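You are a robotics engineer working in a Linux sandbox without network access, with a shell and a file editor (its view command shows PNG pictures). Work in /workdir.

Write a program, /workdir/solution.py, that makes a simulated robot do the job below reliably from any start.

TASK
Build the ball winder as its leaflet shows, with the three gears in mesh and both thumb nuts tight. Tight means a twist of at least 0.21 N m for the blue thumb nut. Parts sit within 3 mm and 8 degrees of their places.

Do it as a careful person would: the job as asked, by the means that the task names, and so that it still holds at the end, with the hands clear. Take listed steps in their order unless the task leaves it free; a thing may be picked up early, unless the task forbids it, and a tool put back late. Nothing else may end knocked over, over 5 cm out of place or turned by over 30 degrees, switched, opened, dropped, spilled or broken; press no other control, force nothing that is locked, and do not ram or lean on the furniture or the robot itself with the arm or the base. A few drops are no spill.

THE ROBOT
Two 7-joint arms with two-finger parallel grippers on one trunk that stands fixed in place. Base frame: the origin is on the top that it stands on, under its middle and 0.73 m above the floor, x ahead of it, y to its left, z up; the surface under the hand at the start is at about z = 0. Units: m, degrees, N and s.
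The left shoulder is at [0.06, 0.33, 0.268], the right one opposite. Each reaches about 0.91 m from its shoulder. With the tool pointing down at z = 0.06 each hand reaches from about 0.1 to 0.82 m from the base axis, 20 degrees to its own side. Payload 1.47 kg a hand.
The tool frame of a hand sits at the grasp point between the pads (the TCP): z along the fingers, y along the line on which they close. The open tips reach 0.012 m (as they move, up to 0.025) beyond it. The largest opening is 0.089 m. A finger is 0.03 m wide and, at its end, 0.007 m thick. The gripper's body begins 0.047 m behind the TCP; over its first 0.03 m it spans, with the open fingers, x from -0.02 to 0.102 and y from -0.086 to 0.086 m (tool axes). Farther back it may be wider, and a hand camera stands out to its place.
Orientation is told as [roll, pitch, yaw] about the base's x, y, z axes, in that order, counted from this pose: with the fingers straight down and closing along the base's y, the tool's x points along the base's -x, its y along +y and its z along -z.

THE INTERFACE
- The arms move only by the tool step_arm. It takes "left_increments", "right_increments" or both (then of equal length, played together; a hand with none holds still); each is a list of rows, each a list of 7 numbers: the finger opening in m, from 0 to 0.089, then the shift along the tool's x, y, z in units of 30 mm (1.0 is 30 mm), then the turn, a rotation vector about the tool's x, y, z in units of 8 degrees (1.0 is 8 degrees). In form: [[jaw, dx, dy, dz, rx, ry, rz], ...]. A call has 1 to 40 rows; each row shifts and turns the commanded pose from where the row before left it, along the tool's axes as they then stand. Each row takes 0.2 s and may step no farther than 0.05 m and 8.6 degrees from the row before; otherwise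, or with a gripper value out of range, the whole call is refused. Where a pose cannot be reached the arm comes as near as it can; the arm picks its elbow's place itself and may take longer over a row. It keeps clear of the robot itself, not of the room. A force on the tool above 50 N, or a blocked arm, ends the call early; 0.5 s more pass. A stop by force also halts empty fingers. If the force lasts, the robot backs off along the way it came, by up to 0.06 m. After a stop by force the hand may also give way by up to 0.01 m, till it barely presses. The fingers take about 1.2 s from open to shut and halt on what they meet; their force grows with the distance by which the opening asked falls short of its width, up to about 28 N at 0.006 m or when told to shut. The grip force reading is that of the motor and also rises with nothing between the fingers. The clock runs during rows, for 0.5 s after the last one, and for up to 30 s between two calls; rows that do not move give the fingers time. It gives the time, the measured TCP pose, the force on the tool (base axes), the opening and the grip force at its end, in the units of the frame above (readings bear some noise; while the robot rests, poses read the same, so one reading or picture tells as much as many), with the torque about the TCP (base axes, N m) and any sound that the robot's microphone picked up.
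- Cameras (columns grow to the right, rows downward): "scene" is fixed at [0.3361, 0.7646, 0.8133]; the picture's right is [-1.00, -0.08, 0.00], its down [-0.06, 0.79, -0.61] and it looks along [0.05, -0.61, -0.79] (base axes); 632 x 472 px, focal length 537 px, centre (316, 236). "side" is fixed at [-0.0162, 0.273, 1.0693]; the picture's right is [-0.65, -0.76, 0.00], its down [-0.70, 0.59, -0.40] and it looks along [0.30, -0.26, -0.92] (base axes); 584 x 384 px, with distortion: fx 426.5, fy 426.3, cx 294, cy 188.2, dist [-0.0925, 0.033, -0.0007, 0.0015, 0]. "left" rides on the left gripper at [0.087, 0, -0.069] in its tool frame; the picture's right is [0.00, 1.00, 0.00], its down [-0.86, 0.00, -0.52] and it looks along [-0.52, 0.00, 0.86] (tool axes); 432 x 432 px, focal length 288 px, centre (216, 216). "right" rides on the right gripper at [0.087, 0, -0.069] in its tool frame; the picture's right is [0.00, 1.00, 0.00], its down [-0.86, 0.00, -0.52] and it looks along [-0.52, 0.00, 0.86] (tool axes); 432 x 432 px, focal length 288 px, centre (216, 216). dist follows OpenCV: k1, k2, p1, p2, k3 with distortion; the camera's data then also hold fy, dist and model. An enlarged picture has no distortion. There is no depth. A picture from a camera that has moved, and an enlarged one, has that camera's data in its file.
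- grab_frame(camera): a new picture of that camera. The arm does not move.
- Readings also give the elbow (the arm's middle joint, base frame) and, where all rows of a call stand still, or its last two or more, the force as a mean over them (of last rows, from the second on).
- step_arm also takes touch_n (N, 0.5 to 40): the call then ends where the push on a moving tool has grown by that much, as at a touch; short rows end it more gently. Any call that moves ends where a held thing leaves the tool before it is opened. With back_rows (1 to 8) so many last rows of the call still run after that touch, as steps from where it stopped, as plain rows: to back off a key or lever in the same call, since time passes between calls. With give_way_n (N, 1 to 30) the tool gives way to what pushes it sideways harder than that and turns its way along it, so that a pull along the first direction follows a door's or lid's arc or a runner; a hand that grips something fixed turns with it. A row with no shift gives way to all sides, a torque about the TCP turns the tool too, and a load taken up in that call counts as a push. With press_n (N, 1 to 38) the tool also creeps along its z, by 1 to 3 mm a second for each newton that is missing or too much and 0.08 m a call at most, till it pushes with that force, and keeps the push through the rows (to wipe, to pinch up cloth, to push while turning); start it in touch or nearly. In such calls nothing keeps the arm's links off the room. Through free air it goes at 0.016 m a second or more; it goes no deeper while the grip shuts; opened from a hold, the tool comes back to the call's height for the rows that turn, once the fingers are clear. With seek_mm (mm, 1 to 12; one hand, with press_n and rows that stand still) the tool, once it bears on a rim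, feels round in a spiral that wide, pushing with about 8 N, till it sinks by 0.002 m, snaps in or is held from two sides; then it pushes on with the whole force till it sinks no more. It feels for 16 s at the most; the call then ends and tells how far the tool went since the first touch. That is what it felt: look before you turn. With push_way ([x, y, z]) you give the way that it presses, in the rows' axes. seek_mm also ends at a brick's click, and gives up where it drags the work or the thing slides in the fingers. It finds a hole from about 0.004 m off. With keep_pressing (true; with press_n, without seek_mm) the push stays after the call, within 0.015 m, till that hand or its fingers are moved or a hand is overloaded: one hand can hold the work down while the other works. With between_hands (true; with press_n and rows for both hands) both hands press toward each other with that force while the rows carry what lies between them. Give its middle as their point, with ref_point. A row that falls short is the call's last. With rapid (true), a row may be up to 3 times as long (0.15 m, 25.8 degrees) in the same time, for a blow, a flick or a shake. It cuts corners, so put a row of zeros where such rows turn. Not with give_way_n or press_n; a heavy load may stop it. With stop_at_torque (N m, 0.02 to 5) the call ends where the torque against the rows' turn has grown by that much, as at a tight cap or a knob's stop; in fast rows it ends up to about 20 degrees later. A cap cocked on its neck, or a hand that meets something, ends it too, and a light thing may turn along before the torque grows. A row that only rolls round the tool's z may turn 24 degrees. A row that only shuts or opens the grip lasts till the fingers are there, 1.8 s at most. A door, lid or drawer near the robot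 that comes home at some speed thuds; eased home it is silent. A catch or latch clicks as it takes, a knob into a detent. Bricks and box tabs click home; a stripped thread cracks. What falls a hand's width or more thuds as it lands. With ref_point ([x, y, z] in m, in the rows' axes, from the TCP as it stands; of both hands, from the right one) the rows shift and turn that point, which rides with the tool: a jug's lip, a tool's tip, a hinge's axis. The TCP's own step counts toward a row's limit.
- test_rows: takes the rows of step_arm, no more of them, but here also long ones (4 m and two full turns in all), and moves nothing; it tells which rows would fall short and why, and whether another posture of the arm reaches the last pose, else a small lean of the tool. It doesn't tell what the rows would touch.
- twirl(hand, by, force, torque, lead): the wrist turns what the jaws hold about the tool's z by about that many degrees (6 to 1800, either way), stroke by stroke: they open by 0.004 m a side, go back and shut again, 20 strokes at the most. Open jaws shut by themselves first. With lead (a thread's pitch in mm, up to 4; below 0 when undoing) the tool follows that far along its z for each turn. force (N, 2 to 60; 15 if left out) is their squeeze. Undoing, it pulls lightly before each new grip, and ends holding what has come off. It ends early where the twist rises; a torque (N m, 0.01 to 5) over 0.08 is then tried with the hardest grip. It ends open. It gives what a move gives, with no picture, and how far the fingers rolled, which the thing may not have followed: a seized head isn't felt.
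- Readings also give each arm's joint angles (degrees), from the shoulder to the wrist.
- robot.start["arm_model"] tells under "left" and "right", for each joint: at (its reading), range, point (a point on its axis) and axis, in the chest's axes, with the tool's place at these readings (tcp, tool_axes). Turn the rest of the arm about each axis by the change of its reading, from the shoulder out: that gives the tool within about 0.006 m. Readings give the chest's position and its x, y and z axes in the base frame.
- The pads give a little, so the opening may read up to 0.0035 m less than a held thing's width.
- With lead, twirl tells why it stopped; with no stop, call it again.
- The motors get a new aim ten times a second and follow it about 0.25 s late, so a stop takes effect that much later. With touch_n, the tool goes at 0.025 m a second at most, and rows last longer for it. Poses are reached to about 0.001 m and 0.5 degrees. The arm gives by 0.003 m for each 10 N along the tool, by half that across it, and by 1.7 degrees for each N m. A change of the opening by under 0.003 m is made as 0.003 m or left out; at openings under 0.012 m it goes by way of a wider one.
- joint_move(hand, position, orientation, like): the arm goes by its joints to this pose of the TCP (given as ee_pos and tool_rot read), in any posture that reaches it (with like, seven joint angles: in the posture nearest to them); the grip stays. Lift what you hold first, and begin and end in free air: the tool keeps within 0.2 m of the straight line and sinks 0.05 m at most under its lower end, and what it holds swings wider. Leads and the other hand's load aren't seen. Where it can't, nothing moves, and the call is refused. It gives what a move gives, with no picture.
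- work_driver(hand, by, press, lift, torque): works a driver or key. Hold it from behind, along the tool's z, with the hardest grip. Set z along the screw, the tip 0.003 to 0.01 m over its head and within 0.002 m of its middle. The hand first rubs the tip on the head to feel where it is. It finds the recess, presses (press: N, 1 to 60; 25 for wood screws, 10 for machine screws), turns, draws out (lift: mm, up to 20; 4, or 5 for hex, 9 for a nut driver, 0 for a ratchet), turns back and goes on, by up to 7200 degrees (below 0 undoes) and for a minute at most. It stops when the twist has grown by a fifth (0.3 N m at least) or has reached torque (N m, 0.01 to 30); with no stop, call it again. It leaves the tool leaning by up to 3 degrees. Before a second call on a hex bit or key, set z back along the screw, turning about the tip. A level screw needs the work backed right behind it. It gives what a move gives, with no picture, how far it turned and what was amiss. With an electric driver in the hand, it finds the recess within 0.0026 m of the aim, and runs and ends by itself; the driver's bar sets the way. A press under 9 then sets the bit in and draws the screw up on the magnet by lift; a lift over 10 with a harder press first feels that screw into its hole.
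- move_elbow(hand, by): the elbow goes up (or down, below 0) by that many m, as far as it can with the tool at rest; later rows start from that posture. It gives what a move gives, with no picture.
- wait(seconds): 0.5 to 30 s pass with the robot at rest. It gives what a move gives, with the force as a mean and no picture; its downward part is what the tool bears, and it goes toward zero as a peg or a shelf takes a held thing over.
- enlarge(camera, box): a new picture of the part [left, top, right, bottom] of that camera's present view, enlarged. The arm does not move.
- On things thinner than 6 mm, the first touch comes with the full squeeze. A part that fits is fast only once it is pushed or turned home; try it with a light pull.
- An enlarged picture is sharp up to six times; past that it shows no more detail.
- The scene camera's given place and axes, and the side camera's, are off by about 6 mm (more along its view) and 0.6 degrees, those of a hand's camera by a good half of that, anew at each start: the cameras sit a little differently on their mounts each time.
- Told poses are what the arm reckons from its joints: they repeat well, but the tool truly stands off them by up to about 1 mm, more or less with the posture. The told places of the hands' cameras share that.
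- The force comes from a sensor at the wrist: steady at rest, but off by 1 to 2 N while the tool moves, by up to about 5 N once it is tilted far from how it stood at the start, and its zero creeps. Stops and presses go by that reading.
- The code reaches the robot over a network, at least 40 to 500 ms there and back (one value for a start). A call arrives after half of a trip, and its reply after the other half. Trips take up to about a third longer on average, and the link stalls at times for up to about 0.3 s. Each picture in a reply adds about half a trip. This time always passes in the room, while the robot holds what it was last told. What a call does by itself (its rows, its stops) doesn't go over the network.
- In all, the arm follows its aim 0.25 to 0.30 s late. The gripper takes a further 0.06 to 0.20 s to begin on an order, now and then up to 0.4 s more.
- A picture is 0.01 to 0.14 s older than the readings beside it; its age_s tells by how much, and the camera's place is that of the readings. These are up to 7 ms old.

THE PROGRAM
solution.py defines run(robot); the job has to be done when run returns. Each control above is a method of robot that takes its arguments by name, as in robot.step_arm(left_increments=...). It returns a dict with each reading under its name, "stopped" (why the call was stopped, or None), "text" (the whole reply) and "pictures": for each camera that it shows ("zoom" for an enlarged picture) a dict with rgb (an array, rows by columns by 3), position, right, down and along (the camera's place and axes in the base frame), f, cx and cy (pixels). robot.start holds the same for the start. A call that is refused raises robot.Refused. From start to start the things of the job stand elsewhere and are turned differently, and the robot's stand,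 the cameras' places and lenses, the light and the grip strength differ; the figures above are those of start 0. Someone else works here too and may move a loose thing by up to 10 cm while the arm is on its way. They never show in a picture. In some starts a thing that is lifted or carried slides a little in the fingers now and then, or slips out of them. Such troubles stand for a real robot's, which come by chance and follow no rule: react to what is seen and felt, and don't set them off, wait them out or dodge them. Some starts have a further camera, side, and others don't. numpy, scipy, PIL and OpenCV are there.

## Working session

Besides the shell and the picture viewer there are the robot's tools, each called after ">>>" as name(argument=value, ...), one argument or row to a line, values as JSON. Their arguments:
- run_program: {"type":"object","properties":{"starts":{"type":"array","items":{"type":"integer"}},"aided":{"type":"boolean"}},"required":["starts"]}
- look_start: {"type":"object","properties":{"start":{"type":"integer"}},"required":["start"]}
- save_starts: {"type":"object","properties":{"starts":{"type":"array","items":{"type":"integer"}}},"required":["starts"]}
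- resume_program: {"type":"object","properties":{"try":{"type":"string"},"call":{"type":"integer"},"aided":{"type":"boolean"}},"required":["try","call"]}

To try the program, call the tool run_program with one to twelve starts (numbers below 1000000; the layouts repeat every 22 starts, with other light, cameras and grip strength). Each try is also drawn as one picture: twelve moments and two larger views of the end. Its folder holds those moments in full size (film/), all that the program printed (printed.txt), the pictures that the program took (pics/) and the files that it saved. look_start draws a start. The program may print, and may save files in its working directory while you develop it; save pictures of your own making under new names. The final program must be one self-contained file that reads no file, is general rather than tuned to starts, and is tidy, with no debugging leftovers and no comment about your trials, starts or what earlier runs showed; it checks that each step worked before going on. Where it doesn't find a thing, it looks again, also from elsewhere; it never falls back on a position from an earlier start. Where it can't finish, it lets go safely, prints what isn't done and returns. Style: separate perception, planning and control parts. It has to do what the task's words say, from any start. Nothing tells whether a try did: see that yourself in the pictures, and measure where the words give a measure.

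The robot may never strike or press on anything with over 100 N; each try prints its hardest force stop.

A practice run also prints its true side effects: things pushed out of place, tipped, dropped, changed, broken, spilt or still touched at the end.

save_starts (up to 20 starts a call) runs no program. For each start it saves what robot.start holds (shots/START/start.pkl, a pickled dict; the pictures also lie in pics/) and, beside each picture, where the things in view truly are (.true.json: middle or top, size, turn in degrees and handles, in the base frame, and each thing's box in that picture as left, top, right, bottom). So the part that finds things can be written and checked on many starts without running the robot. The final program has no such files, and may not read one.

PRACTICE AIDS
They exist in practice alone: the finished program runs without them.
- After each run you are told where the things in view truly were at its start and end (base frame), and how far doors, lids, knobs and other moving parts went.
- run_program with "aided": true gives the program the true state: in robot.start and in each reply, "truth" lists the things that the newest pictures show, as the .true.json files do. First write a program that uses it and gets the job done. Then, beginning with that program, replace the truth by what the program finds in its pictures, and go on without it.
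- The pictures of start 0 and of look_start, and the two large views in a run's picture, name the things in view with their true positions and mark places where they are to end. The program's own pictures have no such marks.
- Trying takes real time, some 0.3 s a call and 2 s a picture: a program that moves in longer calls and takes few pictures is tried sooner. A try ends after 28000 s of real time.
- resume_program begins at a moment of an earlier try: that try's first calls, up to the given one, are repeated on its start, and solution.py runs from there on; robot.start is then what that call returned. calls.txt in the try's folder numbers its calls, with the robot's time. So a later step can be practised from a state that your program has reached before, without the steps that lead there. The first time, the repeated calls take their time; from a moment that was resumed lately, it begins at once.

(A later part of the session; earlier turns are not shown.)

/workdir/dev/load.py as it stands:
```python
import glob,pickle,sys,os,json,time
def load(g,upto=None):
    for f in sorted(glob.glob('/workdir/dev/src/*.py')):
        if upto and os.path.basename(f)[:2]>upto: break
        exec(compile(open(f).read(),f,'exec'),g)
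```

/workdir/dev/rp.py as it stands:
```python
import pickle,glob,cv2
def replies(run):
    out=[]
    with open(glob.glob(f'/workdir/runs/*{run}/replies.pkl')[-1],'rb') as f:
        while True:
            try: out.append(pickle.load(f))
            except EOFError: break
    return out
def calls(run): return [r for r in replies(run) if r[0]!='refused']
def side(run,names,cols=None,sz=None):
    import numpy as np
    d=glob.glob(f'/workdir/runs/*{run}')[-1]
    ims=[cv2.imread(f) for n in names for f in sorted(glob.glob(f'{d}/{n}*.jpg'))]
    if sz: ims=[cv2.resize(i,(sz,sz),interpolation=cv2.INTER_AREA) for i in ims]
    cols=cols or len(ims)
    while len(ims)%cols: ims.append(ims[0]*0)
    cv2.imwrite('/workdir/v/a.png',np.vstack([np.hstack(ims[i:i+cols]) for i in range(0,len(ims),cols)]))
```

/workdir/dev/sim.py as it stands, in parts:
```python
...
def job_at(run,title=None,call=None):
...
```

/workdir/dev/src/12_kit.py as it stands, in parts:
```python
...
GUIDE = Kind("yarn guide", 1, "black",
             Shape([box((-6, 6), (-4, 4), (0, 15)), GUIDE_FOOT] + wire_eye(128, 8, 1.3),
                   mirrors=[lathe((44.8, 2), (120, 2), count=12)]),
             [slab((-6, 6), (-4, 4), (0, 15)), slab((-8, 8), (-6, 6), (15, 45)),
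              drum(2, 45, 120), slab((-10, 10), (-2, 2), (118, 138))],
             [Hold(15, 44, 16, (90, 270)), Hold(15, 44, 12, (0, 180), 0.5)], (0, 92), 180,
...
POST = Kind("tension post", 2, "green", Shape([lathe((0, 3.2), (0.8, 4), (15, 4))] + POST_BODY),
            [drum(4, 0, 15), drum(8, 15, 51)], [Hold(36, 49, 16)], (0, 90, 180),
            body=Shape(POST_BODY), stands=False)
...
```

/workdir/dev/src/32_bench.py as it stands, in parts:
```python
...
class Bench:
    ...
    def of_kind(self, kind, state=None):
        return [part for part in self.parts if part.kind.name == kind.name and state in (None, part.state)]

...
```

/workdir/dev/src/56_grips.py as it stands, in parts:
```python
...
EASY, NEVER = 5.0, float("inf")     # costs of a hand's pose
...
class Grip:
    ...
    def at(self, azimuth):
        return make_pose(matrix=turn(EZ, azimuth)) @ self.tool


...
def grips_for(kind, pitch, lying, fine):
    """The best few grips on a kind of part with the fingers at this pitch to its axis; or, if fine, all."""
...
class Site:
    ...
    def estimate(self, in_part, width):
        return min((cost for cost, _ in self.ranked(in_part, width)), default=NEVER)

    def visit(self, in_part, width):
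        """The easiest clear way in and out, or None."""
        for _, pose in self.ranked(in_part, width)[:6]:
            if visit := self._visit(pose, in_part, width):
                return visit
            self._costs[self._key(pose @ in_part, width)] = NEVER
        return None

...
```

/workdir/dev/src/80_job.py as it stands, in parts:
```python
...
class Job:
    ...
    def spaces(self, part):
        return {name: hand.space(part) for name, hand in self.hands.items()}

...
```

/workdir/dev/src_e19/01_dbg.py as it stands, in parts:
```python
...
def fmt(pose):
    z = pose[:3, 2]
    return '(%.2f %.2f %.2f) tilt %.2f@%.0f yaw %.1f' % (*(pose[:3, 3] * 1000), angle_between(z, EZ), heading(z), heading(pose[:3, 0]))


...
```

```bash
cd /workdir/dev; sed -n '/#1692 INJECT/,$p' ../runs/033_start45/notes.txt | cut -c1-200 | head -20; cat > t72.py <<'E'
from sim import *
import time
job,cur=job_at('033_start4',call=1210)
b=job.bench
g=b.of_kind(GUIDE,'loose')[0];print(fmt(g.pose),cur.title)
print([(p.kind.name,p.state) for p in b.parts if p.state!='fitted'])
def feas():
  seat=cur.seat(b)
  for hand,space in job.spaces(g).items():
    site=seat.site(space,GUIDE)
    for pitch in range(-75,76,15):
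        out={}
        for grip in grips_for(GUIDE,pitch,True,False):
            for az in grip.azimuths:
                c=site.estimate(grip.at(az),grip.width)
                if c<NEVER and site.visit(grip.at(az),grip.width): out.setdefault(int(grip.width*1000),[]).append(round(c,1))
        print(hand,pitch,{k:(len(v),min(v)) for k,v in out.items()})
feas()
print('no posts');b.parts=[p for p in b.parts if p.kind is not POST];feas()
E
python3 t72.py
```

```text
#1692 INJECT drop yarn guide (330.59 -477.71 159.47) tilt 26.07@58 yaw 77.2
#1694 TROUBLE the yarn guide slipped from the fingers
#1694 search yarn guide
#1705    candidate 0.58 (364.03 -409.52 14.91) tilt 89.59@75 yaw 165.3 
#1717 study yarn guide 3 score 0.70 support 0.59 (364.03 -409.52 14.91) tilt 89.59@75 yaw 165.3 -> (365.42 -408.86 14.48) tilt 89.56@78 yaw 168.0
#1717 plan yarn guide right direct cost 14.0 (0.00 21.55 48.11) tilt 150.00@-90 yaw 90.0
#1728 remeasure yarn guide 4 score 0.76 0.84 support 0.66 0.80 (365.42 -408.86 14.48) tilt 89.56@78 yaw 168.0 -> (365.10 -409.79 15.28) tilt 89.79@78 yaw 167.9 OK
#1731 gripped yarn guide True opening 16.0 of 16.0 (5.25 0.05 52.48) tilt 149.82@-180 yaw 90.1 F [ 0.1 -1.3  0. ]
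#1734 in hand yarn guide support 0.83 (0.31 -1.26 1.42) tilt 0.10@159 yaw -0.7
#1736 REFUSED joint_move it found no way there; nothing moved
#1744 sight support 0.55 [0.33 -0.54 0.14] sd [0.24 0.13 0.13]
#1745 in hand yarn guide support 0.83 (-0.23 -0.74 -0.00) tilt 0.60@-70 yaw -0.1
#1746 lined up (0.18 0.56 18.06) tilt 0.12@149 yaw -0.2 F [ 1.2 -0.4  0.8]
#1747 slid (0.12 0.87 14.76) tilt 0.12@149 yaw -0.1 dF [0.1 0.4 0.2] stopped in row 5 (
#1748    pressed (276.50 -136.80 59.90) tilt 147.80@1 yaw -179.0 [ 0.7 -0.4  2.1] stopped in row 5 (right hand): it sank and bears again, or is held from two sides; the commanded pose is now the measu
#1749    eased (276.80 -136.70 59.90) tilt 147.80@1 yaw -179.0 [ 1.  -0.3  1.3] None
#1749 sought (-0.31 -2.75 -0.18) tilt 1.40@77 yaw -0.1 dF [-0.2  0.1  0.5] 
#1751 in hand yarn guide support 0.85 (-0.30 -0.20 0.03) tilt 0.34@44 yaw 0.1
#1751    left (-0.52 -2.94 -0.15) tilt 1.67@74 yaw 0.1
#1756 seated yarn guide 1 score 0.65 support 0.81 (-0.89 0.34 0.44) tilt 0.40@-77 yaw 0.6
(374.45 -341.27 12.83) tilt 88.69@0 yaw 90.00 yarn guide
[('wooden stand', 'loose'), ('wooden stand', 'loose'), ('yarn guide', 'loose')]
left -75 {}
left -60 {}
left -45 {}
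left -30 {}
left -15 {}
left 0 {}
left 15 {}
left 30 {}
left 45 {}
left 60 {}
left 75 {}
right -75 {}
right -60 {12: (2, np.float64(6.5))}
right -45 {12: (30, np.float64(7.3))}
right -30 {16: (18, np.float64(12.5)), 12: (18, np.float64(5.5))}
right -15 {}
right 0 {}
right 15 {}
right 30 {12: (20, np.float64(3.7))}
right 45 {12: (30, np.float64(3.5))}
right 60 {12: (30, np.float64(3.1))}
right 75 {}
no posts
left -75 {}
left -60 {}
left -45 {}
left -30 {}
left -15 {}
left 0 {}
left 15 {}
left 30 {}
left 45 {}
left 60 {}
left 75 {}
right -75 {}
right -60 {12: (2, np.float64(6.5))}
right -45 {12: (30, np.float64(7.3))}
right -30 {16: (18, np.float64(12.5)), 12: (18, np.float64(5.5))}
right -15 {}
right 0 {}
right 15 {}
right 30 {12: (20, np.float64(3.7))}
right 45 {12: (30, np.float64(3.5))}
right 60 {12: (30, np.float64(3.1))}
right 75 {}
```

```bash
cd /workdir/dev; sed -n '/#1066 INJECT/,/#1460/p' ../runs/033_start45/notes.txt | grep -E "study|plan|SHOVE|set down|gripped" | cut -c1-190; echo; sed -n '/#587 INJECT/,/#830/p' ../runs/033_start44/notes.txt | grep -E "study|plan|SHOVE|set down|gripped" | cut -c1-190; echo;  sed -n '/#659 INJECT/,/#900/p' ../runs/033_start45/notes.txt | grep -vE "POSTURE|sight|eased" | cut -c1-190
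```

```text
#1094 study spool head 3 score 0.83 support 0.82 (323.70 -256.44 28.20) tilt 90.00@128 yaw -142.4 -> (324.28 -256.23 28.38) tilt 90.29@128 yaw -142.2
#1103 study spool head 3 score 0.84 support 0.83 (324.28 -256.23 28.38) tilt 90.29@128 yaw -142.2 -> (324.27 -256.22 28.34) tilt 90.32@128 yaw -142.2
#1112 study spool head 3 score 0.84 support 0.83 (324.27 -256.22 28.34) tilt 90.32@128 yaw -142.2 -> (324.25 -256.33 28.38) tilt 90.29@128 yaw -142.2
#1112 SHOVE spool head left (328.78 -239.99 76.66) tilt 180.00@0 yaw -130.0 [-0. -0. -1.] [42.13 -35.35 0.00]
#1151 study spool head 3 score 0.84 support 0.82 (324.86 -257.59 28.71) tilt 90.38@128 yaw -142.2 -> (325.32 -257.38 28.51) tilt 90.32@128 yaw -142.1
#1160 study spool head 3 score 0.84 support 0.82 (325.32 -257.38 28.51) tilt 90.32@128 yaw -142.1 -> (325.56 -257.50 28.29) tilt 90.32@128 yaw -142.0
#1169 study spool head 3 score 0.84 support 0.83 (325.56 -257.50 28.29) tilt 90.32@128 yaw -142.0 -> (325.36 -257.32 28.58) tilt 90.26@128 yaw -142.1
#1169 SHOVE spool head left (227.77 -166.55 37.67) tilt 180.00@0 yaw 140.0 [ 0.77 -0.64  0.  ] [22.98 -19.28 0.00]
#1211 study spool head 3 score 0.86 support 0.89 (357.52 -270.46 28.43) tilt 90.28@133 yaw -137.2 -> (357.45 -270.21 28.35) tilt 90.25@133 yaw -137.3
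#1219 study spool head 3 score 0.88 support 0.87 (357.45 -270.21 28.35) tilt 90.25@133 yaw -137.3 -> (357.57 -270.31 28.32) tilt 90.21@133 yaw -137.3
#1229 study spool head 3 score 0.86 support 0.89 (357.57 -270.31 28.32) tilt 90.21@133 yaw -137.3 -> (357.53 -270.30 28.34) tilt 90.24@133 yaw -137.3
#1229 SHOVE spool head right (338.30 -248.02 76.68) tilt 160.00@180 yaw -90.0 [-0. -0. -1.] [30.00 0.00 0.00]
#1257 study spool head 3 score 0.87 support 0.87 (360.51 -269.89 28.60) tilt 90.58@133 yaw -136.9 -> (360.08 -270.25 28.22) tilt 90.28@133 yaw -136.9
#1267 study spool head 3 score 0.87 support 0.87 (360.08 -270.25 28.22) tilt 90.28@133 yaw -136.9 -> (360.14 -270.14 28.19) tilt 90.29@133 yaw -136.9
#1277 study spool head 3 score 0.87 support 0.87 (360.14 -270.14 28.19) tilt 90.29@133 yaw -136.9 -> (360.05 -270.00 28.36) tilt 90.25@133 yaw -136.9
#1277 SHOVE spool head left (363.24 -253.62 75.82) tilt 180.00@0 yaw 180.0 [-0. -0. -1.] [30.00 0.00 0.00]
#1317 study spool head 3 score 0.86 support 0.87 (362.11 -270.44 28.50) tilt 89.85@133 yaw -137.0 -> (362.06 -270.65 28.36) tilt 90.29@133 yaw -136.9
#1327 study spool head 3 score 0.87 support 0.87 (362.06 -270.65 28.36) tilt 90.29@133 yaw -136.9 -> (361.90 -270.70 28.38) tilt 90.28@133 yaw -136.9
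#1337 study spool head 3 score 0.87 support 0.86 (361.90 -270.70 28.38) tilt 90.28@133 yaw -136.9 -> (362.06 -270.67 28.52) tilt 90.28@133 yaw -136.9
#1337 SHOVE spool head left (311.33 -267.90 60.12) tilt 160.00@-135 yaw -68.7 [0.94 0.34 0.  ] [28.19 10.26 0.00]
#1374 study spool head 3 score 0.86 support 0.89 (390.93 -251.68 29.26) tilt 90.98@138 yaw -132.2 -> (390.01 -251.35 28.51) tilt 90.29@137 yaw -133.1
#1376 plan spool head left STAGED cost 6.6 (0.00 15.76 15.25) tilt 105.00@-90 yaw -90.0
#1416 study winding spool 3 score 0.85 support 0.84 (254.70 -221.93 9.55) tilt 0.14@146 yaw 0.0 -> (254.62 -222.25 9.54) tilt 0.12@168 yaw 0.0
#1417 plan spool head left direct cost 8.9 (0.00 22.14 30.01) tilt 135.00@-90 yaw 90.0
#1431 gripped spool head True opening 38.1 of 38.0 (5.55 -0.16 37.16) tilt 134.88@180 yaw 89.9 F [ 0.6 -0.2 -0.8]
#1461 plan spool disc right direct cost 1.2 (0.00 0.00 31.00) tilt 180.00@0 yaw -135.0
#1472 gripped spool disc True opening 21.9 of 22.0 (-0.08 -0.24 31.48) tilt 179.80@90 yaw -135.2 F [ 0.3 -0.3  1.4]
#1502 plan winding spool left direct cost 0.7 (0.00 0.00 34.21) tilt 180.00@0 yaw -120.0
#1516 gripped winding spool True opening 32.0 of 32.0 (-0.24 -0.26 35.08) tilt 179.78@-116 yaw -119.8 F [ 0.6  0.  -0.5]
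#1548 study winding spool 3 score 0.75 support 0.85 (289.29 -190.07 41.55) tilt 84.78@92 yaw 90.9 -> (289.40 -190.18 41.62) tilt 85.24@92 yaw 90.8
#1548 plan winding spool right direct cost 2.9 (-12.74 12.74 30.90) tilt 150.00@-45 yaw 135.0
#1564 gripped winding spool True opening 31.6 of 32.0 (0.69 -0.31 34.60) tilt 149.98@-180 yaw 131.0 F [0.7 0.  0.9]
#1596 plan inner tension post left direct cost 1.8 (-1.14 4.24 65.74) tilt 165.00@-75 yaw 105.0
#1608 gripped tension post True opening 16.0 of 16.0 (12.95 -0.11 64.61) tilt 165.00@-180 yaw 104.4 F [ 0.7  0.2 -0.2]
#1632 plan outer tension post left direct cost 0.7 (0.00 0.00 62.45) tilt 180.00@0 yaw -165.0
#1645 gripped tension post True opening 16.0 of 16.0 (-0.22 0.78 62.83) tilt 179.90@-89 yaw -165.0 F [ 0.5 -0.2 -0.5]
#1671 plan yarn guide right direct cost 6.0 (-8.41 0.00 50.00) tilt 150.00@-0 yaw -0.0
#1687 gripped yarn guide True opening 12.1 of 12.0 (-17.82 -0.24 48.37) tilt 150.11@-0 yaw -0.0 F [ 0.6 -0.7  1. ]
#1717 study yarn guide 3 score 0.70 support 0.59 (364.03 -409.52 14.91) tilt 89.59@75 yaw 165.3 -> (365.42 -408.86 14.48) tilt 89.56@78 yaw 168.0
#1717 plan yarn guide right direct cost 14.0 (0.00 21.55 48.11) tilt 150.00@-90 yaw 90.0
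#1731 gripped yarn guide True opening 16.0 of 16.0 (5.25 0.05 52.48) tilt 149.82@-180 yaw 90.1 F [ 0.1 -1.3  0. ]

#619 study spool head 3 score 0.78 support 0.73 (160.95 -237.36 19.11) tilt 85.17@130 yaw 137.3 -> (160.69 -237.19 18.44) tilt 85.65@131 yaw 133.4
#628 study spool head 3 score 0.80 support 0.74 (160.69 -237.19 18.44) tilt 85.65@131 yaw 133.4 -> (160.91 -237.29 18.58) tilt 85.60@131 yaw 133.3
#637 study spool head 3 score 0.79 support 0.73 (160.91 -237.29 18.58) tilt 85.60@131 yaw 133.3 -> (160.87 -237.31 18.76) tilt 85.63@131 yaw 133.4
#637 SHOVE spool head left (158.49 -268.70 38.40) tilt 140.00@-135 yaw -73.2 [-0.17  0.98  0.  ] [-9.55 54.16 0.00]
#682 study spool head 3 score 0.79 support 0.72 (138.91 -192.50 18.79) tilt 85.12@122 yaw 121.4 -> (138.90 -192.51 18.71) tilt 85.61@122 yaw 123.8
#696 study spool head 3 score 0.79 support 0.72 (138.90 -192.51 18.71) tilt 85.61@122 yaw 123.8 -> (138.90 -192.65 18.68) tilt 85.62@122 yaw 123.9
#710 study spool head 3 score 0.79 support 0.72 (138.90 -192.65 18.68) tilt 85.62@122 yaw 123.9 -> (138.81 -192.65 18.54) tilt 85.62@122 yaw 124.0
#710 SHOVE spool head left (93.14 -196.12 36.13) tilt 160.00@-135 yaw -30.9 [0.5  0.87 0.  ] [15.00 25.98 0.00]
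#756 study spool head 3 score 0.79 support 0.71 (160.89 -170.89 18.56) tilt 84.22@125 yaw 123.9 -> (161.13 -170.95 18.57) tilt 85.62@126 yaw 128.4
#762 plan spool head left STAGED cost 5.5 (-15.76 0.00 15.25) tilt 105.00@-0 yaw -0.0
#777 gripped spool head True opening 38.0 of 38.0 (-11.54 0.02 19.31) tilt 104.88@-0 yaw 0.2 F [2.1 0.6 0. ]
#792 set down spool head (374.55 309.73 24.13) tilt 9.51@135 yaw 135.0 (374.72 309.62 15.02) tilt 9.52@135 yaw 135.1 stopped in row 21 (left hand): the force on the tool changed by as much a
#795 plan spool head left direct cost 1.8 (0.00 0.00 65.82) tilt 180.00@0 yaw 180.0
#814 study spool head 3 score 0.88 support 0.86 (374.72 309.62 12.13) tilt 9.51@135 yaw 135.0 -> (373.86 308.80 9.19) tilt 0.10@57 yaw 132.7
#814 plan spool head left direct cost 1.9 (0.00 0.00 65.82) tilt 180.00@0 yaw 180.0
#826 gripped spool head True opening 38.0 of 38.0 (-0.01 -0.20 66.70) tilt 179.78@63 yaw -179.8 F [2.9 1.2 0. ]
#853 plan spool disc left direct cost 0.5 (0.00 0.00 31.00) tilt 180.00@0 yaw 180.0
#868 gripped spool disc True opening 22.1 of 22.0 (-0.01 -0.50 31.45) tilt 179.68@108 yaw 180.0 F [ 3.1  0.6 -0.7]
#897 plan winding spool right direct cost 4.0 (4.32 -0.00 41.51) tilt 165.00@180 yaw -0.0
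#912 gripped winding spool True opening 32.0 of 32.0 (6.66 0.63 41.44) tilt 165.10@-180 yaw 0.1 F [ 0.6 -0.7  0.6]
#945 plan inner tension post left direct cost 1.9 (-3.80 2.19 65.74) tilt 165.00@-30 yaw 150.0
#960 gripped tension post True opening 16.1 of 16.0 (13.40 -0.28 65.11) tilt 164.80@180 yaw 149.3 F [ 3.1  1.4 -0.6]
#992 study tension post 3 score 0.64 support 0.55 (433.87 -238.02 17.77) tilt 90.80@49 yaw -128.4 -> (433.23 -237.68 17.21) tilt 90.09@49 yaw -107.4
#992 plan inner tension post right direct cost 2.3 (3.80 2.19 65.74) tilt 165.00@-150 yaw 30.0
#1006 gripped tension post True opening 16.1 of 16.0 (12.74 0.48 64.42) tilt 164.90@-179 yaw 30.8 F [ 0.7 -0.4  0.6]
#1025 plan outer tension post right direct cost 4.5 (-22.59 0.00 48.46) tilt 135.00@-0 yaw -0.0
#1037 gripped tension post True opening 15.6 of 16.0 (-17.98 0.20 50.20) tilt 134.83@-0 yaw -0.0 F [ 0.6 -0.4  0.7]
#1068 study tension post 3 score 0.64 support 0.54 (465.65 -204.88 16.85) tilt 89.17@41 yaw 38.6 -> (465.72 -205.20 17.15) tilt 89.86@42 yaw 24.8
#1068 plan outer tension post right STAGED cost 3.6 (-22.73 0.00 41.41) tilt 105.00@0 yaw 180.0
#1080 gripped tension post True opening 16.1 of 16.0 (33.84 0.12 31.82) tilt 104.87@180 yaw 179.8 F [ 0.8 -0.7  0.6]
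#1095 set down tension post (338.84 -200.91 17.30) tilt 90.00@0 yaw 0.0 (339.21 -201.03 15.76) tilt 89.91@-0 yaw -46.6 stopped in row 12 (right hand): the force on the tool changed by as muc
#1098 plan outer tension post right direct cost 4.7 (-22.59 0.00 48.46) tilt 135.00@-0 yaw -0.0
#1118 study tension post 3 score 0.66 support 0.55 (339.21 -201.03 17.30) tilt 90.00@0 yaw 0.0 -> (338.51 -199.32 17.38) tilt 89.89@0 yaw 0.0
#1118 plan outer tension post right direct cost 4.7 (-22.59 0.00 48.46) tilt 135.00@-0 yaw -0.0
#1129 gripped tension post True opening 15.6 of 16.0 (-18.19 -0.51 50.23) tilt 135.13@0 yaw -0.0 F [ 0.5 -0.5  0.8]
#1153 plan yarn guide right direct cost 6.0 (1.12 0.00 46.00) tilt 150.00@180 yaw 180.0
#1168 gripped yarn guide True opening 12.0 of 12.0 (-21.93 -0.04 40.16) tilt 149.80@0 yaw -179.7 F [ 1.  -0.5  0.5]

#659 INJECT drop thumb nut (287.33 -89.82 159.68) tilt 2.64@-161 yaw 7.4
#661 TROUBLE the thumb nut slipped from the fingers
#661 search thumb nut
#676    candidate 0.62 (289.92 -38.19 32.88) tilt 38.74@164 yaw 162.0 
#686 study thumb nut 3 score 0.69 support 0.72 (289.92 -38.19 32.88) tilt 38.74@164 yaw 162.0 -> (284.21 -36.41 27.18) tilt 0.06@148 yaw 0.0
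#688 plan thumb nut on the idler axle left direct cost 0.1 (0.00 0.00 29.34) tilt 180.00@0 yaw -30.0
#695 remeasure thumb nut 4 score 0.69 0.70 support 0.71 0.68 (284.21 -36.41 27.18) tilt 0.06@148 yaw 0.0 -> (284.20 -36.83 27.22) tilt 0.00@29 yaw 0.0 OK
#698 remeasure thumb nut 5 score 0.68 0.63 support 0.69 0.63 (284.20 -36.83 27.22) tilt 0.00@29 yaw 0.0 -> (283.92 -36.71 26.98) tilt 0.00@9 yaw 0.0 OK
#701 gripped thumb nut True opening 28.7 of 29.0 (0.22 0.45 29.32) tilt 179.80@-90 yaw -30.0 F [0.2 0.  0. ]
#704 in hand thumb nut support 0.65 (0.46 -0.59 -1.42) tilt 1.50@150 yaw 0.0
#710 in hand thumb nut support 0.63 (-0.20 0.29 -0.35) tilt 0.58@-110 yaw -0.0
#711 lined up (-0.30 0.09 16.56) tilt 0.13@-44 yaw 0.0 F [ 0.1  0.1 -0.3]
#712 slid (0.56 -0.23 8.75) tilt 0.13@-44 yaw 0.0 dF [ 0.  -0.1  0.8] stopped in row 10 
#713    pressed (358.20 -25.00 102.00) tilt 178.68@128 yaw -60.8 [0.2 0.7 6.7] None
#714 sought (2.10 0.64 8.55) tilt 0.13@-111 yaw -1.0 dF [-0.3 -0.6  1.1] 
#715    pressed (360.30 -27.00 101.70) tilt 178.88@130 yaw -60.8 [-2.8  2.9 19.5] None
#716 pushed (5.16 0.18 8.45) tilt 0.36@-171 yaw -1.0 dF [ 0.1 -0.5  0.9] 
#718 in hand thumb nut support 0.67 (0.13 -0.04 0.34) tilt 0.50@-17 yaw 0.0
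#718    left (5.38 -0.12 8.78) tilt 0.30@-77 yaw -1.0
#719 twirl (5.23 0.41 6.48) tilt 0.44@-52 yaw 29.1 the grip shut on nothing
#722 TROUBLE the thumb nut does not sit right
#732 on seat thumb nut score 0.05 support 0.25 (0.49 -2.76 -2.01) tilt 6.16@96 yaw 0.0
#732 search thumb nut
#745    candidate 0.59 (401.83 -103.53 31.78) tilt 35.77@27 yaw 18.4 
#757 study thumb nut 3 score 0.69 support 0.65 (401.83 -103.53 31.78) tilt 35.77@27 yaw 18.4 -> (407.07 -101.47 51.38) tilt 179.10@30 yaw 0.0
#758 plan thumb nut on the idler axle left direct cost 0.3 (0.00 0.00 29.34) tilt 180.00@0 yaw -105.0
#766 remeasure thumb nut 1 score 0.79 0.79 support 0.69 0.69 (338.12 -187.59 9.09) tilt 0.01@73 yaw -0.0 -> (337.95 -188.45 9.75) tilt 0.00@63 yaw -0.0 OK
#769 remeasure thumb nut 2 score 0.77 0.76 support 0.68 0.67 (337.95 -188.45 9.75) tilt 0.00@63 yaw -0.0 -> (337.89 -188.26 9.68) tilt 0.00@69 yaw -0.0 OK
#772 gripped thumb nut True opening 29.2 of 29.0 (0.58 -0.04 30.12) tilt 180.00@-174 yaw -105.1 F [0.4 0.  0.2]
#775 in hand thumb nut support 0.75 (-0.10 0.59 -1.36) tilt 0.48@11 yaw 0.0
#781 in hand thumb nut support 0.71 (0.02 0.02 0.15) tilt 0.27@-114 yaw 0.0
#782 lined up (-0.46 0.84 16.40) tilt 0.14@-131 yaw -0.0 F [ 0.6 -0.2 -0.4]
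#783 slid (-0.20 0.74 6.50) tilt 0.14@-131 yaw -0.0 dF [-0.2 -0.1  0.5] stopped in row 10 
#785 in hand thumb nut support 0.71 (-0.05 -0.14 0.17) tilt 0.34@45 yaw 0.0
#785    left (-0.29 0.60 6.56) tilt 0.31@-3 yaw 0.0
#786 twirl (-0.67 0.49 3.97) tilt 0.75@116 yaw -0.1 None
#788 twirl (-0.65 0.88 -0.34) tilt 0.38@89 yaw -0.7 None
#790 twirl (-1.46 0.64 -1.13) tilt 0.79@125 yaw 48.5 the twist at the wrist rose to the torque asked for
#795 seated thumb nut 1 score 0.72 support 0.79 (0.33 -1.07 -0.07) tilt 0.60@117 yaw 0.0
#795 ===== thumb nut on the crank axle
#799 plan thumb nut on the crank axle right STAGED cost 5.9 (18.01 1.58 -3.71) tilt 30.00@-175 yaw 5.0
#806 remeasure thumb nut 4 score 0.70 0.75 support 0.65 0.70 (407.07 -101.47 51.38) tilt 179.10@30 yaw 0.0 -> (407.11 -101.55 51.29) tilt 179.25@151 yaw 0.0 OK
#809 remeasure thumb nut 5 score 0.69 0.68 support 0.65 0.65 (407.11 -101.55 51.29) tilt 179.25@151 yaw 0.0 -> (406.34 -101.42 51.01) tilt 179.32@164 yaw 0.0 OK
#812 gripped thumb nut True opening 29.9 of 29.0 (-13.70 0.27 12.39) tilt 29.93@-0 yaw -5.7 F [ 0.  -1.   0.7]
#815 in hand thumb nut support 0.70 (-0.61 -0.04 0.79) tilt 0.68@-24 yaw 0.2
#816 INJECT drop thumb nut (405.04 -102.22 180.83) tilt 179.67@98 yaw -0.2
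#818 TROUBLE the thumb nut slipped from the fingers
#818 search thumb nut
#828    candidate 0.67 (408.22 -106.34 27.12) tilt 19.58@126 yaw 1.1 
#840 study thumb nut 3 score 0.68 support 0.65 (408.22 -106.34 27.12) tilt 19.58@126 yaw 1.1 -> (404.94 -103.53 51.35) tilt 179.00@19 yaw -0.4
#840 plan thumb nut on the crank axle right STAGED cost 6.0 (18.01 -1.58 -3.71) tilt 30.00@175 yaw -5.0
#847 remeasure thumb nut 4 score 0.70 0.74 support 0.65 0.66 (404.94 -103.53 51.35) tilt 179.00@19 yaw -0.4 -> (405.38 -103.69 51.31) tilt 179.02@-177 yaw -0.4 OK
#850 remeasure thumb nut 5 score 0.69 0.64 support 0.63 0.55 (405.38 -103.69 51.31) tilt 179.02@-177 yaw -0.4 -> (404.44 -103.62 50.74) tilt 179.34@175 yaw -0.4 OK
#853 gripped thumb nut True opening 28.7 of 29.0 (-14.23 0.09 12.74) tilt 29.84@0 yaw 5.8 F [ 0.6 -0.6  1.4]
#856 in hand thumb nut support 0.63 (-0.64 0.07 0.82) tilt 0.44@-36 yaw 0.1
#865 in hand thumb nut support 0.57 (0.09 0.08 0.07) tilt 0.28@125 yaw -0.1
#867 set down thumb nut (356.78 223.00 23.80) tilt 90.00@45 yaw -45.0 (357.22 223.35 22.79) tilt 90.19@45 yaw -44.0 stopped in row 13 (right hand): the force on the tool changed by as much a
#873 plan thumb nut on the crank axle left STAGED cost 5.3 (15.71 -4.21 18.38) tilt 105.00@165 yaw 165.0
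#892 study thumb nut 3 score 0.66 support 0.48 (357.22 223.35 23.80) tilt 90.00@45 yaw -45.0 -> (359.89 219.57 24.15) tilt 88.89@45 yaw -49.6
< truncated lines 140-191 >
... 
#1094 study spool head 3 score 0.83 support 0.82 (323.70 -256.44 28.20) tilt 90.00@128 yaw -142.4 -> (324.28 -256.23 28.38) tilt 90.29@128 yaw -142.2
#1103 study spool head 3 score 0.84 support 0.83 (324.28 -256.23 28.38) tilt 90.29@128 yaw -142.2 -> (324.27 -256.22 28.34) tilt 90.32@128 yaw -142.2
#1103 TROUBLE there is no way to take the spool head
#1112 study spool head 3 score 0.84 support 0.83 (324.27 -256.22 28.34) tilt 90.32@128 yaw -142.2 -> (324.25 -256.33 28.38) tilt 90.29@128 yaw -142.2
#1112 SHOVE spool head left (328.78 -239.99 76.66) tilt 180.00@0 yaw -130.0 [-0. -0. -1.] [42.13 -35.35 0.00]
#1123    met (328.20 -240.00 71.10) tilt 179.78@-13 yaw -129.9 [-0.2 -0.4 -0.3] stopped in row 9 (left hand): the force on the tool changed by as much as was asked; the commanded pose now li
#1124    shoved (371.00 -274.90 71.90) tilt 179.80@-40 yaw -129.9 [ 0.2 -0.6 -0.3] None
#1126 TROUBLE there is no way to take the spool head
#1126 search spool head
#1141    candidate 0.65 (324.86 -257.59 28.71) tilt 90.38@128 yaw -142.2 
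#1151 study spool head 3 score 0.84 support 0.82 (324.86 -257.59 28.71) tilt 90.38@128 yaw -142.2 -> (325.32 -257.38 28.51) tilt 90.32@128 yaw -142.1
#1160 study spool head 3 score 0.84 support 0.82 (325.32 -257.38 28.51) tilt 90.32@128 yaw -142.1 -> (325.56 -257.50 28.29) tilt 90.32@128 yaw -142.0
#1160 TROUBLE there is no way to take the spool head
#1169 study spool head 3 score 0.84 support 0.83 (325.56 -257.50 28.29) tilt 90.32@128 yaw -142.0 -> (325.36 -257.32 28.58) tilt 90.26@128 yaw -142.1
#1169 SHOVE spool head left (227.77 -166.55 37.67) tilt 180.00@0 yaw 140.0 [ 0.77 -0.64  0.  ] [22.98 -19.28 0.00]
#1181    met (234.30 -171.90 38.20) tilt 179.90@-40 yaw 140.2 [-0.2 -0.1 -1. ] None
#1182    shoved (258.40 -191.30 41.40) tilt 179.33@-67 yaw 140.0 [-1.1  4.   6.9] None
#1184 TROUBLE there is no way to take the spool head
#1184 search spool head
#1201    candidate 0.77 (357.52 -270.46 28.43) tilt 90.28@133 yaw -137.2 
#1211 study spool head 3 score 0.86 support 0.89 (357.52 -270.46 28.43) tilt 90.28@133 yaw -137.2 -> (357.45 -270.21 28.35) tilt 90.25@133 yaw -137.3
#1219 study spool head 3 score 0.88 support 0.87 (357.45 -270.21 28.35) tilt 90.25@133 yaw -137.3 -> (357.57 -270.31 28.32) tilt 90.21@133 yaw -137.3
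#1219 TROUBLE there is no way to take the spool head
#1229 study spool head 3 score 0.86 support 0.89 (357.57 -270.31 28.32) tilt 90.21@133 yaw -137.3 -> (357.53 -270.30 28.34) tilt 90.24@133 yaw -137.3
#1229 SHOVE spool head right (338.30 -248.02 76.68) tilt 160.00@180 yaw -90.0 [-0. -0. -1.] [30.00 0.00 0.00]
#1233    met (338.30 -247.90 71.50) tilt 160.00@180 yaw -90.1 [ 0.1 -1.2  1.6] stopped in row 8 (right hand): the force on the tool changed by as much as was asked; the commanded pose now li
#1234    shoved (367.90 -247.70 71.80) tilt 160.00@180 yaw -90.1 [ 0.3 -1.3  1.1] None
#1236 TROUBLE there is no way to take the spool head
#1236 search spool head
#1246    candidate 0.77 (360.51 -269.89 28.60) tilt 90.58@133 yaw -136.9 
#1257 study spool head 3 score 0.87 support 0.87 (360.51 -269.89 28.60) tilt 90.58@133 yaw -136.9 -> (360.08 -270.25 28.22) tilt 90.28@133 yaw -136.9
#1267 study spool head 3 score 0.87 support 0.87 (360.08 -270.25 28.22) tilt 90.28@133 yaw -136.9 -> (360.14 -270.14 28.19) tilt 90.29@133 yaw -136.9
#1267 TROUBLE there is no way to take the spool head
#1277 study spool head 3 score 0.87 support 0.87 (360.14 -270.14 28.19) tilt 90.29@133 yaw -136.9 -> (360.05 -270.00 28.36) tilt 90.25@133 yaw -136.9
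#1277 SHOVE spool head left (363.24 -253.62 75.82) tilt 180.00@0 yaw 180.0 [-0. -0. -1.] [30.00 0.00 0.00]
#1288    met (363.30 -254.00 71.20) tilt 179.86@-135 yaw 179.9 [ 0.6 -0.9 -0.2] stopped in row 9 (left hand): the force on the tool changed by as much as was asked; the commanded pose now li
#1289    shoved (393.10 -253.60 71.10) tilt 179.86@-135 yaw 179.9 [ 0.1 -0.4 -0.8] None
#1291 TROUBLE there is no way to take the spool head
#1291 search spool head
#1307    candidate 0.80 (362.11 -270.44 28.50) tilt 89.85@133 yaw -137.0 
#1317 study spool head 3 score 0.86 support 0.87 (362.11 -270.44 28.50) tilt 89.85@133 yaw -137.0 -> (362.06 -270.65 28.36) tilt 90.29@133 yaw -136.9
#1327 study spool head 3 score 0.87 support 0.87 (362.06 -270.65 28.36) tilt 90.29@133 yaw -136.9 -> (361.90 -270.70 28.38) tilt 90.28@133 yaw -136.9
#1327 TROUBLE there is no way to take the spool head
#1337 study spool head 3 score 0.87 support 0.86 (361.90 -270.70 28.38) tilt 90.28@133 yaw -136.9 -> (362.06 -270.67 28.52) tilt 90.28@133 yaw -136.9
#1337 SHOVE spool head left (311.33 -267.90 60.12) tilt 160.00@-135 yaw -68.7 [0.94 0.34 0.  ] [28.19 10.26 0.00]
#1346    met (319.90 -264.90 60.20) tilt 159.96@-135 yaw -68.6 [ 0.4 -0.7 -0.6] None
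#1347    shoved (348.30 -254.10 59.50) tilt 159.96@-135 yaw -68.6 [ 0.  -0.7 -0.8] None
#1349 TROUBLE there is no way to take the spool head
#1349 search spool head
#1363    candidate 0.75 (390.93 -251.68 29.26) tilt 90.98@138 yaw -132.2 
#1374 study spool head 3 score 0.86 support 0.89 (390.93 -251.68 29.26) tilt 90.98@138 yaw -132.2 -> (390.01 -251.35 28.51) tilt 90.29@137 yaw -133.1
#1376 plan spool head left STAGED cost 6.6 (0.00 15.76 15.25) tilt 105.00@-90 yaw -90.0
#1385 gone winding spool (286.24 -229.95 9.28) tilt 0.02@100 yaw 0.0
#1385 search winding spool
#1405    candidate 0.84 (254.70 -221.93 9.55) tilt 0.14@146 yaw 0.0 
#1416 study winding spool 3 score 0.85 support 0.84 (254.70 -221.93 9.55) tilt 0.14@146 yaw 0.0 -> (254.62 -222.25 9.54) tilt 0.12@168 yaw 0.0
#1417 plan spool head left direct cost 8.9 (0.00 22.14 30.01) tilt 135.00@-90 yaw 90.0
#1425 remeasure spool head 4 score 0.87 0.94 support 0.88 0.92 (390.01 -251.35 28.51) tilt 90.29@137 yaw -133.1 -> (390.07 -251.88 30.24) tilt 91.10@137 yaw -133.3 OK
#1428 remeasure spool head 5 score 0.88 0.95 support 0.89 0.94 (390.07 -251.88 30.24) tilt 91.10@137 yaw -133.3 -> (389.82 -251.89 29.67) tilt 90.72@137 yaw -133.3 OK
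#1431 gripped spool head True opening 38.1 of 38.0 (5.55 -0.16 37.16) tilt 134.88@180 yaw 89.9 F [ 0.6 -0.2 -0.8]
#1434 in hand spool head support 0.80 (0.38 -2.43 -0.14) tilt 1.52@106 yaw -0.2
#1435 REFUSED joint_move it found no way there; nothing moved
#1446 mate spool gear support 0.64 seen 296 (0.11 0.26 -0.28) tilt 0.51@9 yaw 0.1
#1449 in hand spool head support 0.78 (-0.08 0.20 -2.61) tilt 4.04@-88 yaw 0.1
#1450 lined up (-0.63 0.09 14.35) tilt 0.25@-140 yaw -0.3 F [ 0.5 -0.3 -1.6]
#1451 slid (-0.54 -0.43 0.09) tilt 0.24@145 yaw -0.4 dF [-0.4  0.5  5.2] 
#1453 in hand spool head support 0.76 (-0.05 0.57 -0.20) tilt 0.43@-89 yaw -0.2
#1453    left (-0.42 0.14 -0.11) tilt 0.39@-131 yaw -0.5
#1453 off by 2.0
#1454    swung [0.5 0.2 3.1] None
#1459 seated spool head 1 score 0.75 support 0.69 (1.71 0.53 0.03) tilt 0.28@-122 yaw -0.3
#1459 ===== spool disc
#1461 plan spool disc right direct cost 1.2 (0.00 0.00 31.00) tilt 180.00@0 yaw -135.0
#1466 remeasure spool disc 1 score 0.87 0.87 support 0.78 0.79 (469.31 -272.56 9.48) tilt 0.14@-55 yaw 0.0 -> (469.27 -272.56 9.58) tilt 0.00@-133 yaw 0.0 OK
#1469 remeasure spool disc 2 score 0.87 0.89 support 0.81 0.85 (469.27 -272.56 9.58) tilt 0.00@-133 yaw 0.0 -> (469.35 -272.53 9.62) tilt 0.00@-144 yaw 0.0 OK
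#1472 gripped spool disc True opening 21.9 of 22.0 (-0.08 -0.24 31.48) tilt 179.80@90 yaw -135.2 F [ 0.3 -0.3  1.4]
#1475 in hand spool disc support 0.88 (0.22 0.37 -0.39) tilt 0.08@132 yaw -0.0
#1486 mate spool head support 0.88 seen 205 (0.55 0.51 0.15) tilt 0.28@-136 yaw 0.2
#1489 in hand spool disc support 0.84 (0.18 0.11 -0.17) tilt 0.25@164 yaw 0.0
#1490 lined up (-0.03 0.11 60.51) tilt 0.14@-162 yaw 0.1 F [ 0.6 -0.3  1.1]
#1491 slid (-1.04 -0.36 -0.85) tilt 0.02@141 yaw 0.0 dF [-0.8 -0.8  5. ] 
#1493 in hand spool disc support 0.81 (0.10 0.10 -0.08) tilt 0.51@-160 yaw -0.0
#1493    left (-0.96 -0.35 -0.98) tilt 0.52@-162 yaw 0.0
#1493 off by -0.5
#1498 seated spool disc 1 score 0.88 support 0.82 (-0.31 1.61 -0.11) tilt 0.23@-85 yaw 0.0
#1498 ===== winding spool
#1502 plan winding spool left direct cost 0.7 (0.00 0.00 34.21) tilt 180.00@0 yaw -120.0
#1510 remeasure winding spool 4 score 0.85 0.85 support 0.83 0.82 (254.62 -222.25 9.54) tilt 0.12@168 yaw 0.0 -> (254.46 -222.14 9.59) tilt 0.01@-174 yaw 0.0 OK
#1513 remeasure winding spool 5 score 0.85 0.85 support 0.83 0.82 (254.46 -222.14 9.59) tilt 0.01@-174 yaw 0.0 -> (254.58 -222.32 9.63) tilt 0.01@-178 yaw 0.0 OK
#1516 gripped winding spool True opening 32.0 of 32.0 (-0.24 -0.26 35.08) tilt 179.78@-116 yaw -119.8 F [ 0.6  0.  -0.5]
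#1519 in hand winding spool support 0.68 (0.08 0.51 -1.00) tilt 0.65@45 yaw -0.0
#1521 INJECT drop winding spool (287.87 -194.72 162.50) tilt 5.52@-100 yaw 51.8
#1523 TROUBLE the winding spool slipped from the fingers
#1523 search winding spool
#1537    candidate 0.66 (289.29 -190.07 41.55) tilt 84.78@92 yaw 90.9 
#1548 study winding spool 3 score 0.75 support 0.85 (289.29 -190.07 41.55) tilt 84.78@92 yaw 90.9 -> (289.40 -190.18 41.62) tilt 85.24@92 yaw 90.8
#1548 plan winding spool right direct cost 2.9 (-12.74 12.74 30.90) tilt 150.00@-45 yaw 135.0
#1558 remeasure winding spool 4 score 0.76 0.84 support 0.86 0.90 (289.40 -190.18 41.62) tilt 85.24@92 yaw 90.8 -> (289.69 -189.89 41.37) tilt 85.07@92 yaw 90.8 OK
#1561 remeasure winding spool 5 score 0.77 0.81 support 0.84 0.81 (289.69 -189.89 41.37) tilt 85.07@92 yaw 90.8 -> (289.70 -189.59 41.33) tilt 84.86@93 yaw 90.9 OK
#1564 gripped winding spool True opening 31.6 of 32.0 (0.69 -0.31 34.60) tilt 149.98@-180 yaw 131.0 F [0.7 0.  0.9]
#1567 in hand winding spool support 0.82 (0.80 -0.40 0.06) tilt 0.73@-91 yaw 0.2
#1569 REFUSED joint_move it found no way there; nothing moved
#1580 mate spool head support 0.78 seen 73 (0.05 0.18 0.00) tilt 0.20@64 yaw -0.9
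#1583 in hand winding spool support 0.83 (0.61 -0.57 -0.43) tilt 0.70@-59 yaw 0.1
#1584 lined up (0.23 -0.91 41.03) tilt 0.10@61 yaw 0.2 F [ 0.4 -0.2  0.6]
#1585 slid (-0.73 0.00 -1.35) tilt 0.03@120 yaw 0.3 dF [-0.2 -0.4  2.4] 
#1587 in hand winding spool support 0.83 (0.08 -0.02 0.25) tilt 0.08@131 yaw -0.0
#1587    left (-0.52 -0.15 -1.01) tilt 0.11@129 yaw 0.3
#1587 off by 0.4
#1592 seated winding spool 1 score 0.91 support 0.89 (1.44 -0.21 1.03) tilt 0.60@131 yaw 0.0
#1592 ===== inner tension post
#1596 plan inner tension post left direct cost 1.8 (-1.14 4.24 65.74) tilt 165.00@-75 yaw 105.0
#1602 remeasure tension post 1 score 0.66 0.66 support 0.51 0.51 (466.06 -144.56 9.34) tilt 0.15@169 yaw 0.0 -> (466.49 -145.36 9.75) tilt 0.00@-179 yaw -0.0 OK
#1605 remeasure tension post 2 score 0.64 0.63 support 0.50 0.49 (466.49 -145.36 9.75) tilt 0.00@-179 yaw -0.0 -> (466.17 -145.70 9.64) tilt 0.00@161 yaw -0.0 OK
#1608 gripped tension post True opening 16.0 of 16.0 (12.95 -0.11 64.61) tilt 165.00@-180 yaw 104.4 F [ 0.7  0.2 -0.2]
#1611 in hand tension post support 0.59 (0.11 0.12 -1.05) tilt 0.51@109 yaw 0.0
#1621 in hand tension post support 0.60 (-0.02 -0.73 -0.27) tilt 0.72@84 yaw -0.1
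#1622 lined up (-0.36 0.59 18.03) tilt 0.05@106 yaw 0.0 F [ 0.8  0.  -0.7]
#1623 slid (0.12 -0.15 12.53) tilt 0.15@105 yaw 0.0 dF [-0.2  0.2  0.5] stopped in row 8 (
#1624    pressed (290.60 -94.00 80.60) tilt 166.20@28 yaw -151.0 [-0.6 -0.1  7.5] None
#1625 sought (-0.14 -0.16 -1.09) tilt 0.51@-4 yaw -1.2 dF [-0.3  0.1  0.5] 
#1627 in hand tension post support 0.55 (0.47 -0.24 0.12) tilt 0.57@176 yaw 0.1
#1627    left (0.40 -0.53 -0.97) tilt 0.06@163 yaw -1.1
#1632 seated tension post 1 score 0.56 support 0.62 (-1.12 -0.17 0.29) tilt 0.06@54 yaw -0.0
#1632 ===== outer tension post
#1632 plan outer tension post left direct cost 0.7 (0.00 0.00 62.45) tilt 180.00@0 yaw -165.0
#1639 remeasure tension post 1 score 0.70 0.70 support 0.57 0.57 (471.98 -187.48 9.30) tilt 0.14@148 yaw 0.0 -> (472.20 -188.44 9.71) tilt 0.00@147 yaw 0.0 OK
#1642 remeasure tension post 2 score 0.67 0.64 support 0.53 0.50 (472.20 -188.44 9.71) tilt 0.00@147 yaw 0.0 -> (472.23 -188.59 9.67) tilt 0.00@174 yaw 0.0 OK
#1645 gripped tension post True opening 16.0 of 16.0 (-0.22 0.78 62.83) tilt 179.90@-89 yaw -165.0 F [ 0.5 -0.2 -0.5]
#1648 in hand tension post support 0.56 (-0.09 1.44 -0.93) tilt 1.78@-87 yaw 0.0
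#1657 in hand tension post support 0.56 (-0.06 -0.15 -0.20) tilt 0.28@51 yaw 0.0
#1658 lined up (-0.43 0.03 17.13) tilt 0.17@113 yaw -0.1 F [ 0.7  0.  -0.6]
#1659 slid (-0.10 -0.20 -0.87) tilt 0.08@124 yaw 0.0 dF [-0.5  0.8  2.7] 
#1661 in hand tension post support 0.56 (0.26 0.11 -0.08) tilt 0.22@-132 yaw 0.0
#1661    left (0.16 -0.09 -0.95) tilt 0.21@-152 yaw 0.0
#1666 seated tension post 1 score 0.58 support 0.69 (0.36 -1.29 0.17) tilt 0.55@24 yaw -0.0
#1666 ===== yarn guide
#1671 plan yarn guide right direct cost 6.0 (-8.41 0.00 50.00) tilt 150.00@-0 yaw -0.0
#1681 remeasure yarn guide 1 score 0.67 0.67 support 0.79 0.79 (335.31 -389.67 11.35) tilt 0.15@-103 yaw 90.3 -> (335.10 -390.23 11.39) tilt 0.02@-179 yaw 90.2 OK
#1684 remeasure yarn guide 2 score 0.68 0.63 support 0.88 0.89 (335.10 -390.23 11.39) tilt 0.02@-179 yaw 90.2 -> (335.20 -390.28 8.73) tilt 0.37@-121 yaw 90.4 OK
#1687 gripped yarn guide True opening 12.1 of 12.0 (-17.82 -0.24 48.37) tilt 150.11@-0 yaw -0.0 F [ 0.6 -0.7  1. ]
#1690 in hand yarn guide support 0.82 (-0.21 0.03 -0.08) tilt 0.75@-4 yaw -0.2
#1692 INJECT drop yarn guide (330.59 -477.71 159.47) tilt 26.07@58 yaw 77.2
#1694 TROUBLE the yarn guide slipped from the fingers
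#1694 search yarn guide
#1705    candidate 0.58 (364.03 -409.52 14.91) tilt 89.59@75 yaw 165.3 
#1717 study yarn guide 3 score 0.70 support 0.59 (364.03 -409.52 14.91) tilt 89.59@75 yaw 165.3 -> (365.42 -408.86 14.48) tilt 89.56@78 yaw 168.0
#1717 plan yarn guide right direct cost 14.0 (0.00 21.55 48.11) tilt 150.00@-90 yaw 90.0
#1728 remeasure yarn guide 4 score 0.76 0.84 support 0.66 0.80 (365.42 -408.86 14.48) tilt 89.56@78 yaw 168.0 -> (365.10 -409.79 15.28) tilt 89.79@78 yaw 167.9 OK
#1731 gripped yarn guide True opening 16.0 of 16.0 (5.25 0.05 52.48) tilt 149.82@-180 yaw 90.1 F [ 0.1 -1.3  0. ]
#1734 in hand yarn guide support 0.83 (0.31 -1.26 1.42) tilt 0.10@159 yaw -0.7
#1736 REFUSED joint_move it found no way there; nothing moved
#1745 in hand yarn guide support 0.83 (-0.23 -0.74 -0.00) tilt 0.60@-70 yaw -0.1
#1746 lined up (0.18 0.56 18.06) tilt 0.12@149 yaw -0.2 F [ 1.2 -0.4  0.8]
#1747 slid (0.12 0.87 14.76) tilt 0.12@149 yaw -0.1 dF [0.1 0.4 0.2] stopped in row 5 (
#1748    pressed (276.50 -136.80 59.90) tilt 147.80@1 yaw -179.0 [ 0.7 -0.4  2.1] stopped in row 5 (right hand): it sank and bears again, or is held from two sides; the commanded pose is now
#1749 sought (-0.31 -2.75 -0.18) tilt 1.40@77 yaw -0.1 dF [-0.2  0.1  0.5] 
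#1751 in hand yarn guide support 0.85 (-0.30 -0.20 0.03) tilt 0.34@44 yaw 0.1
#1751    left (-0.52 -2.94 -0.15) tilt 1.67@74 yaw 0.1
#1756 seated yarn guide 1 score 0.65 support 0.81 (-0.89 0.34 0.44) tilt 0.40@-77 yaw 0.6
```

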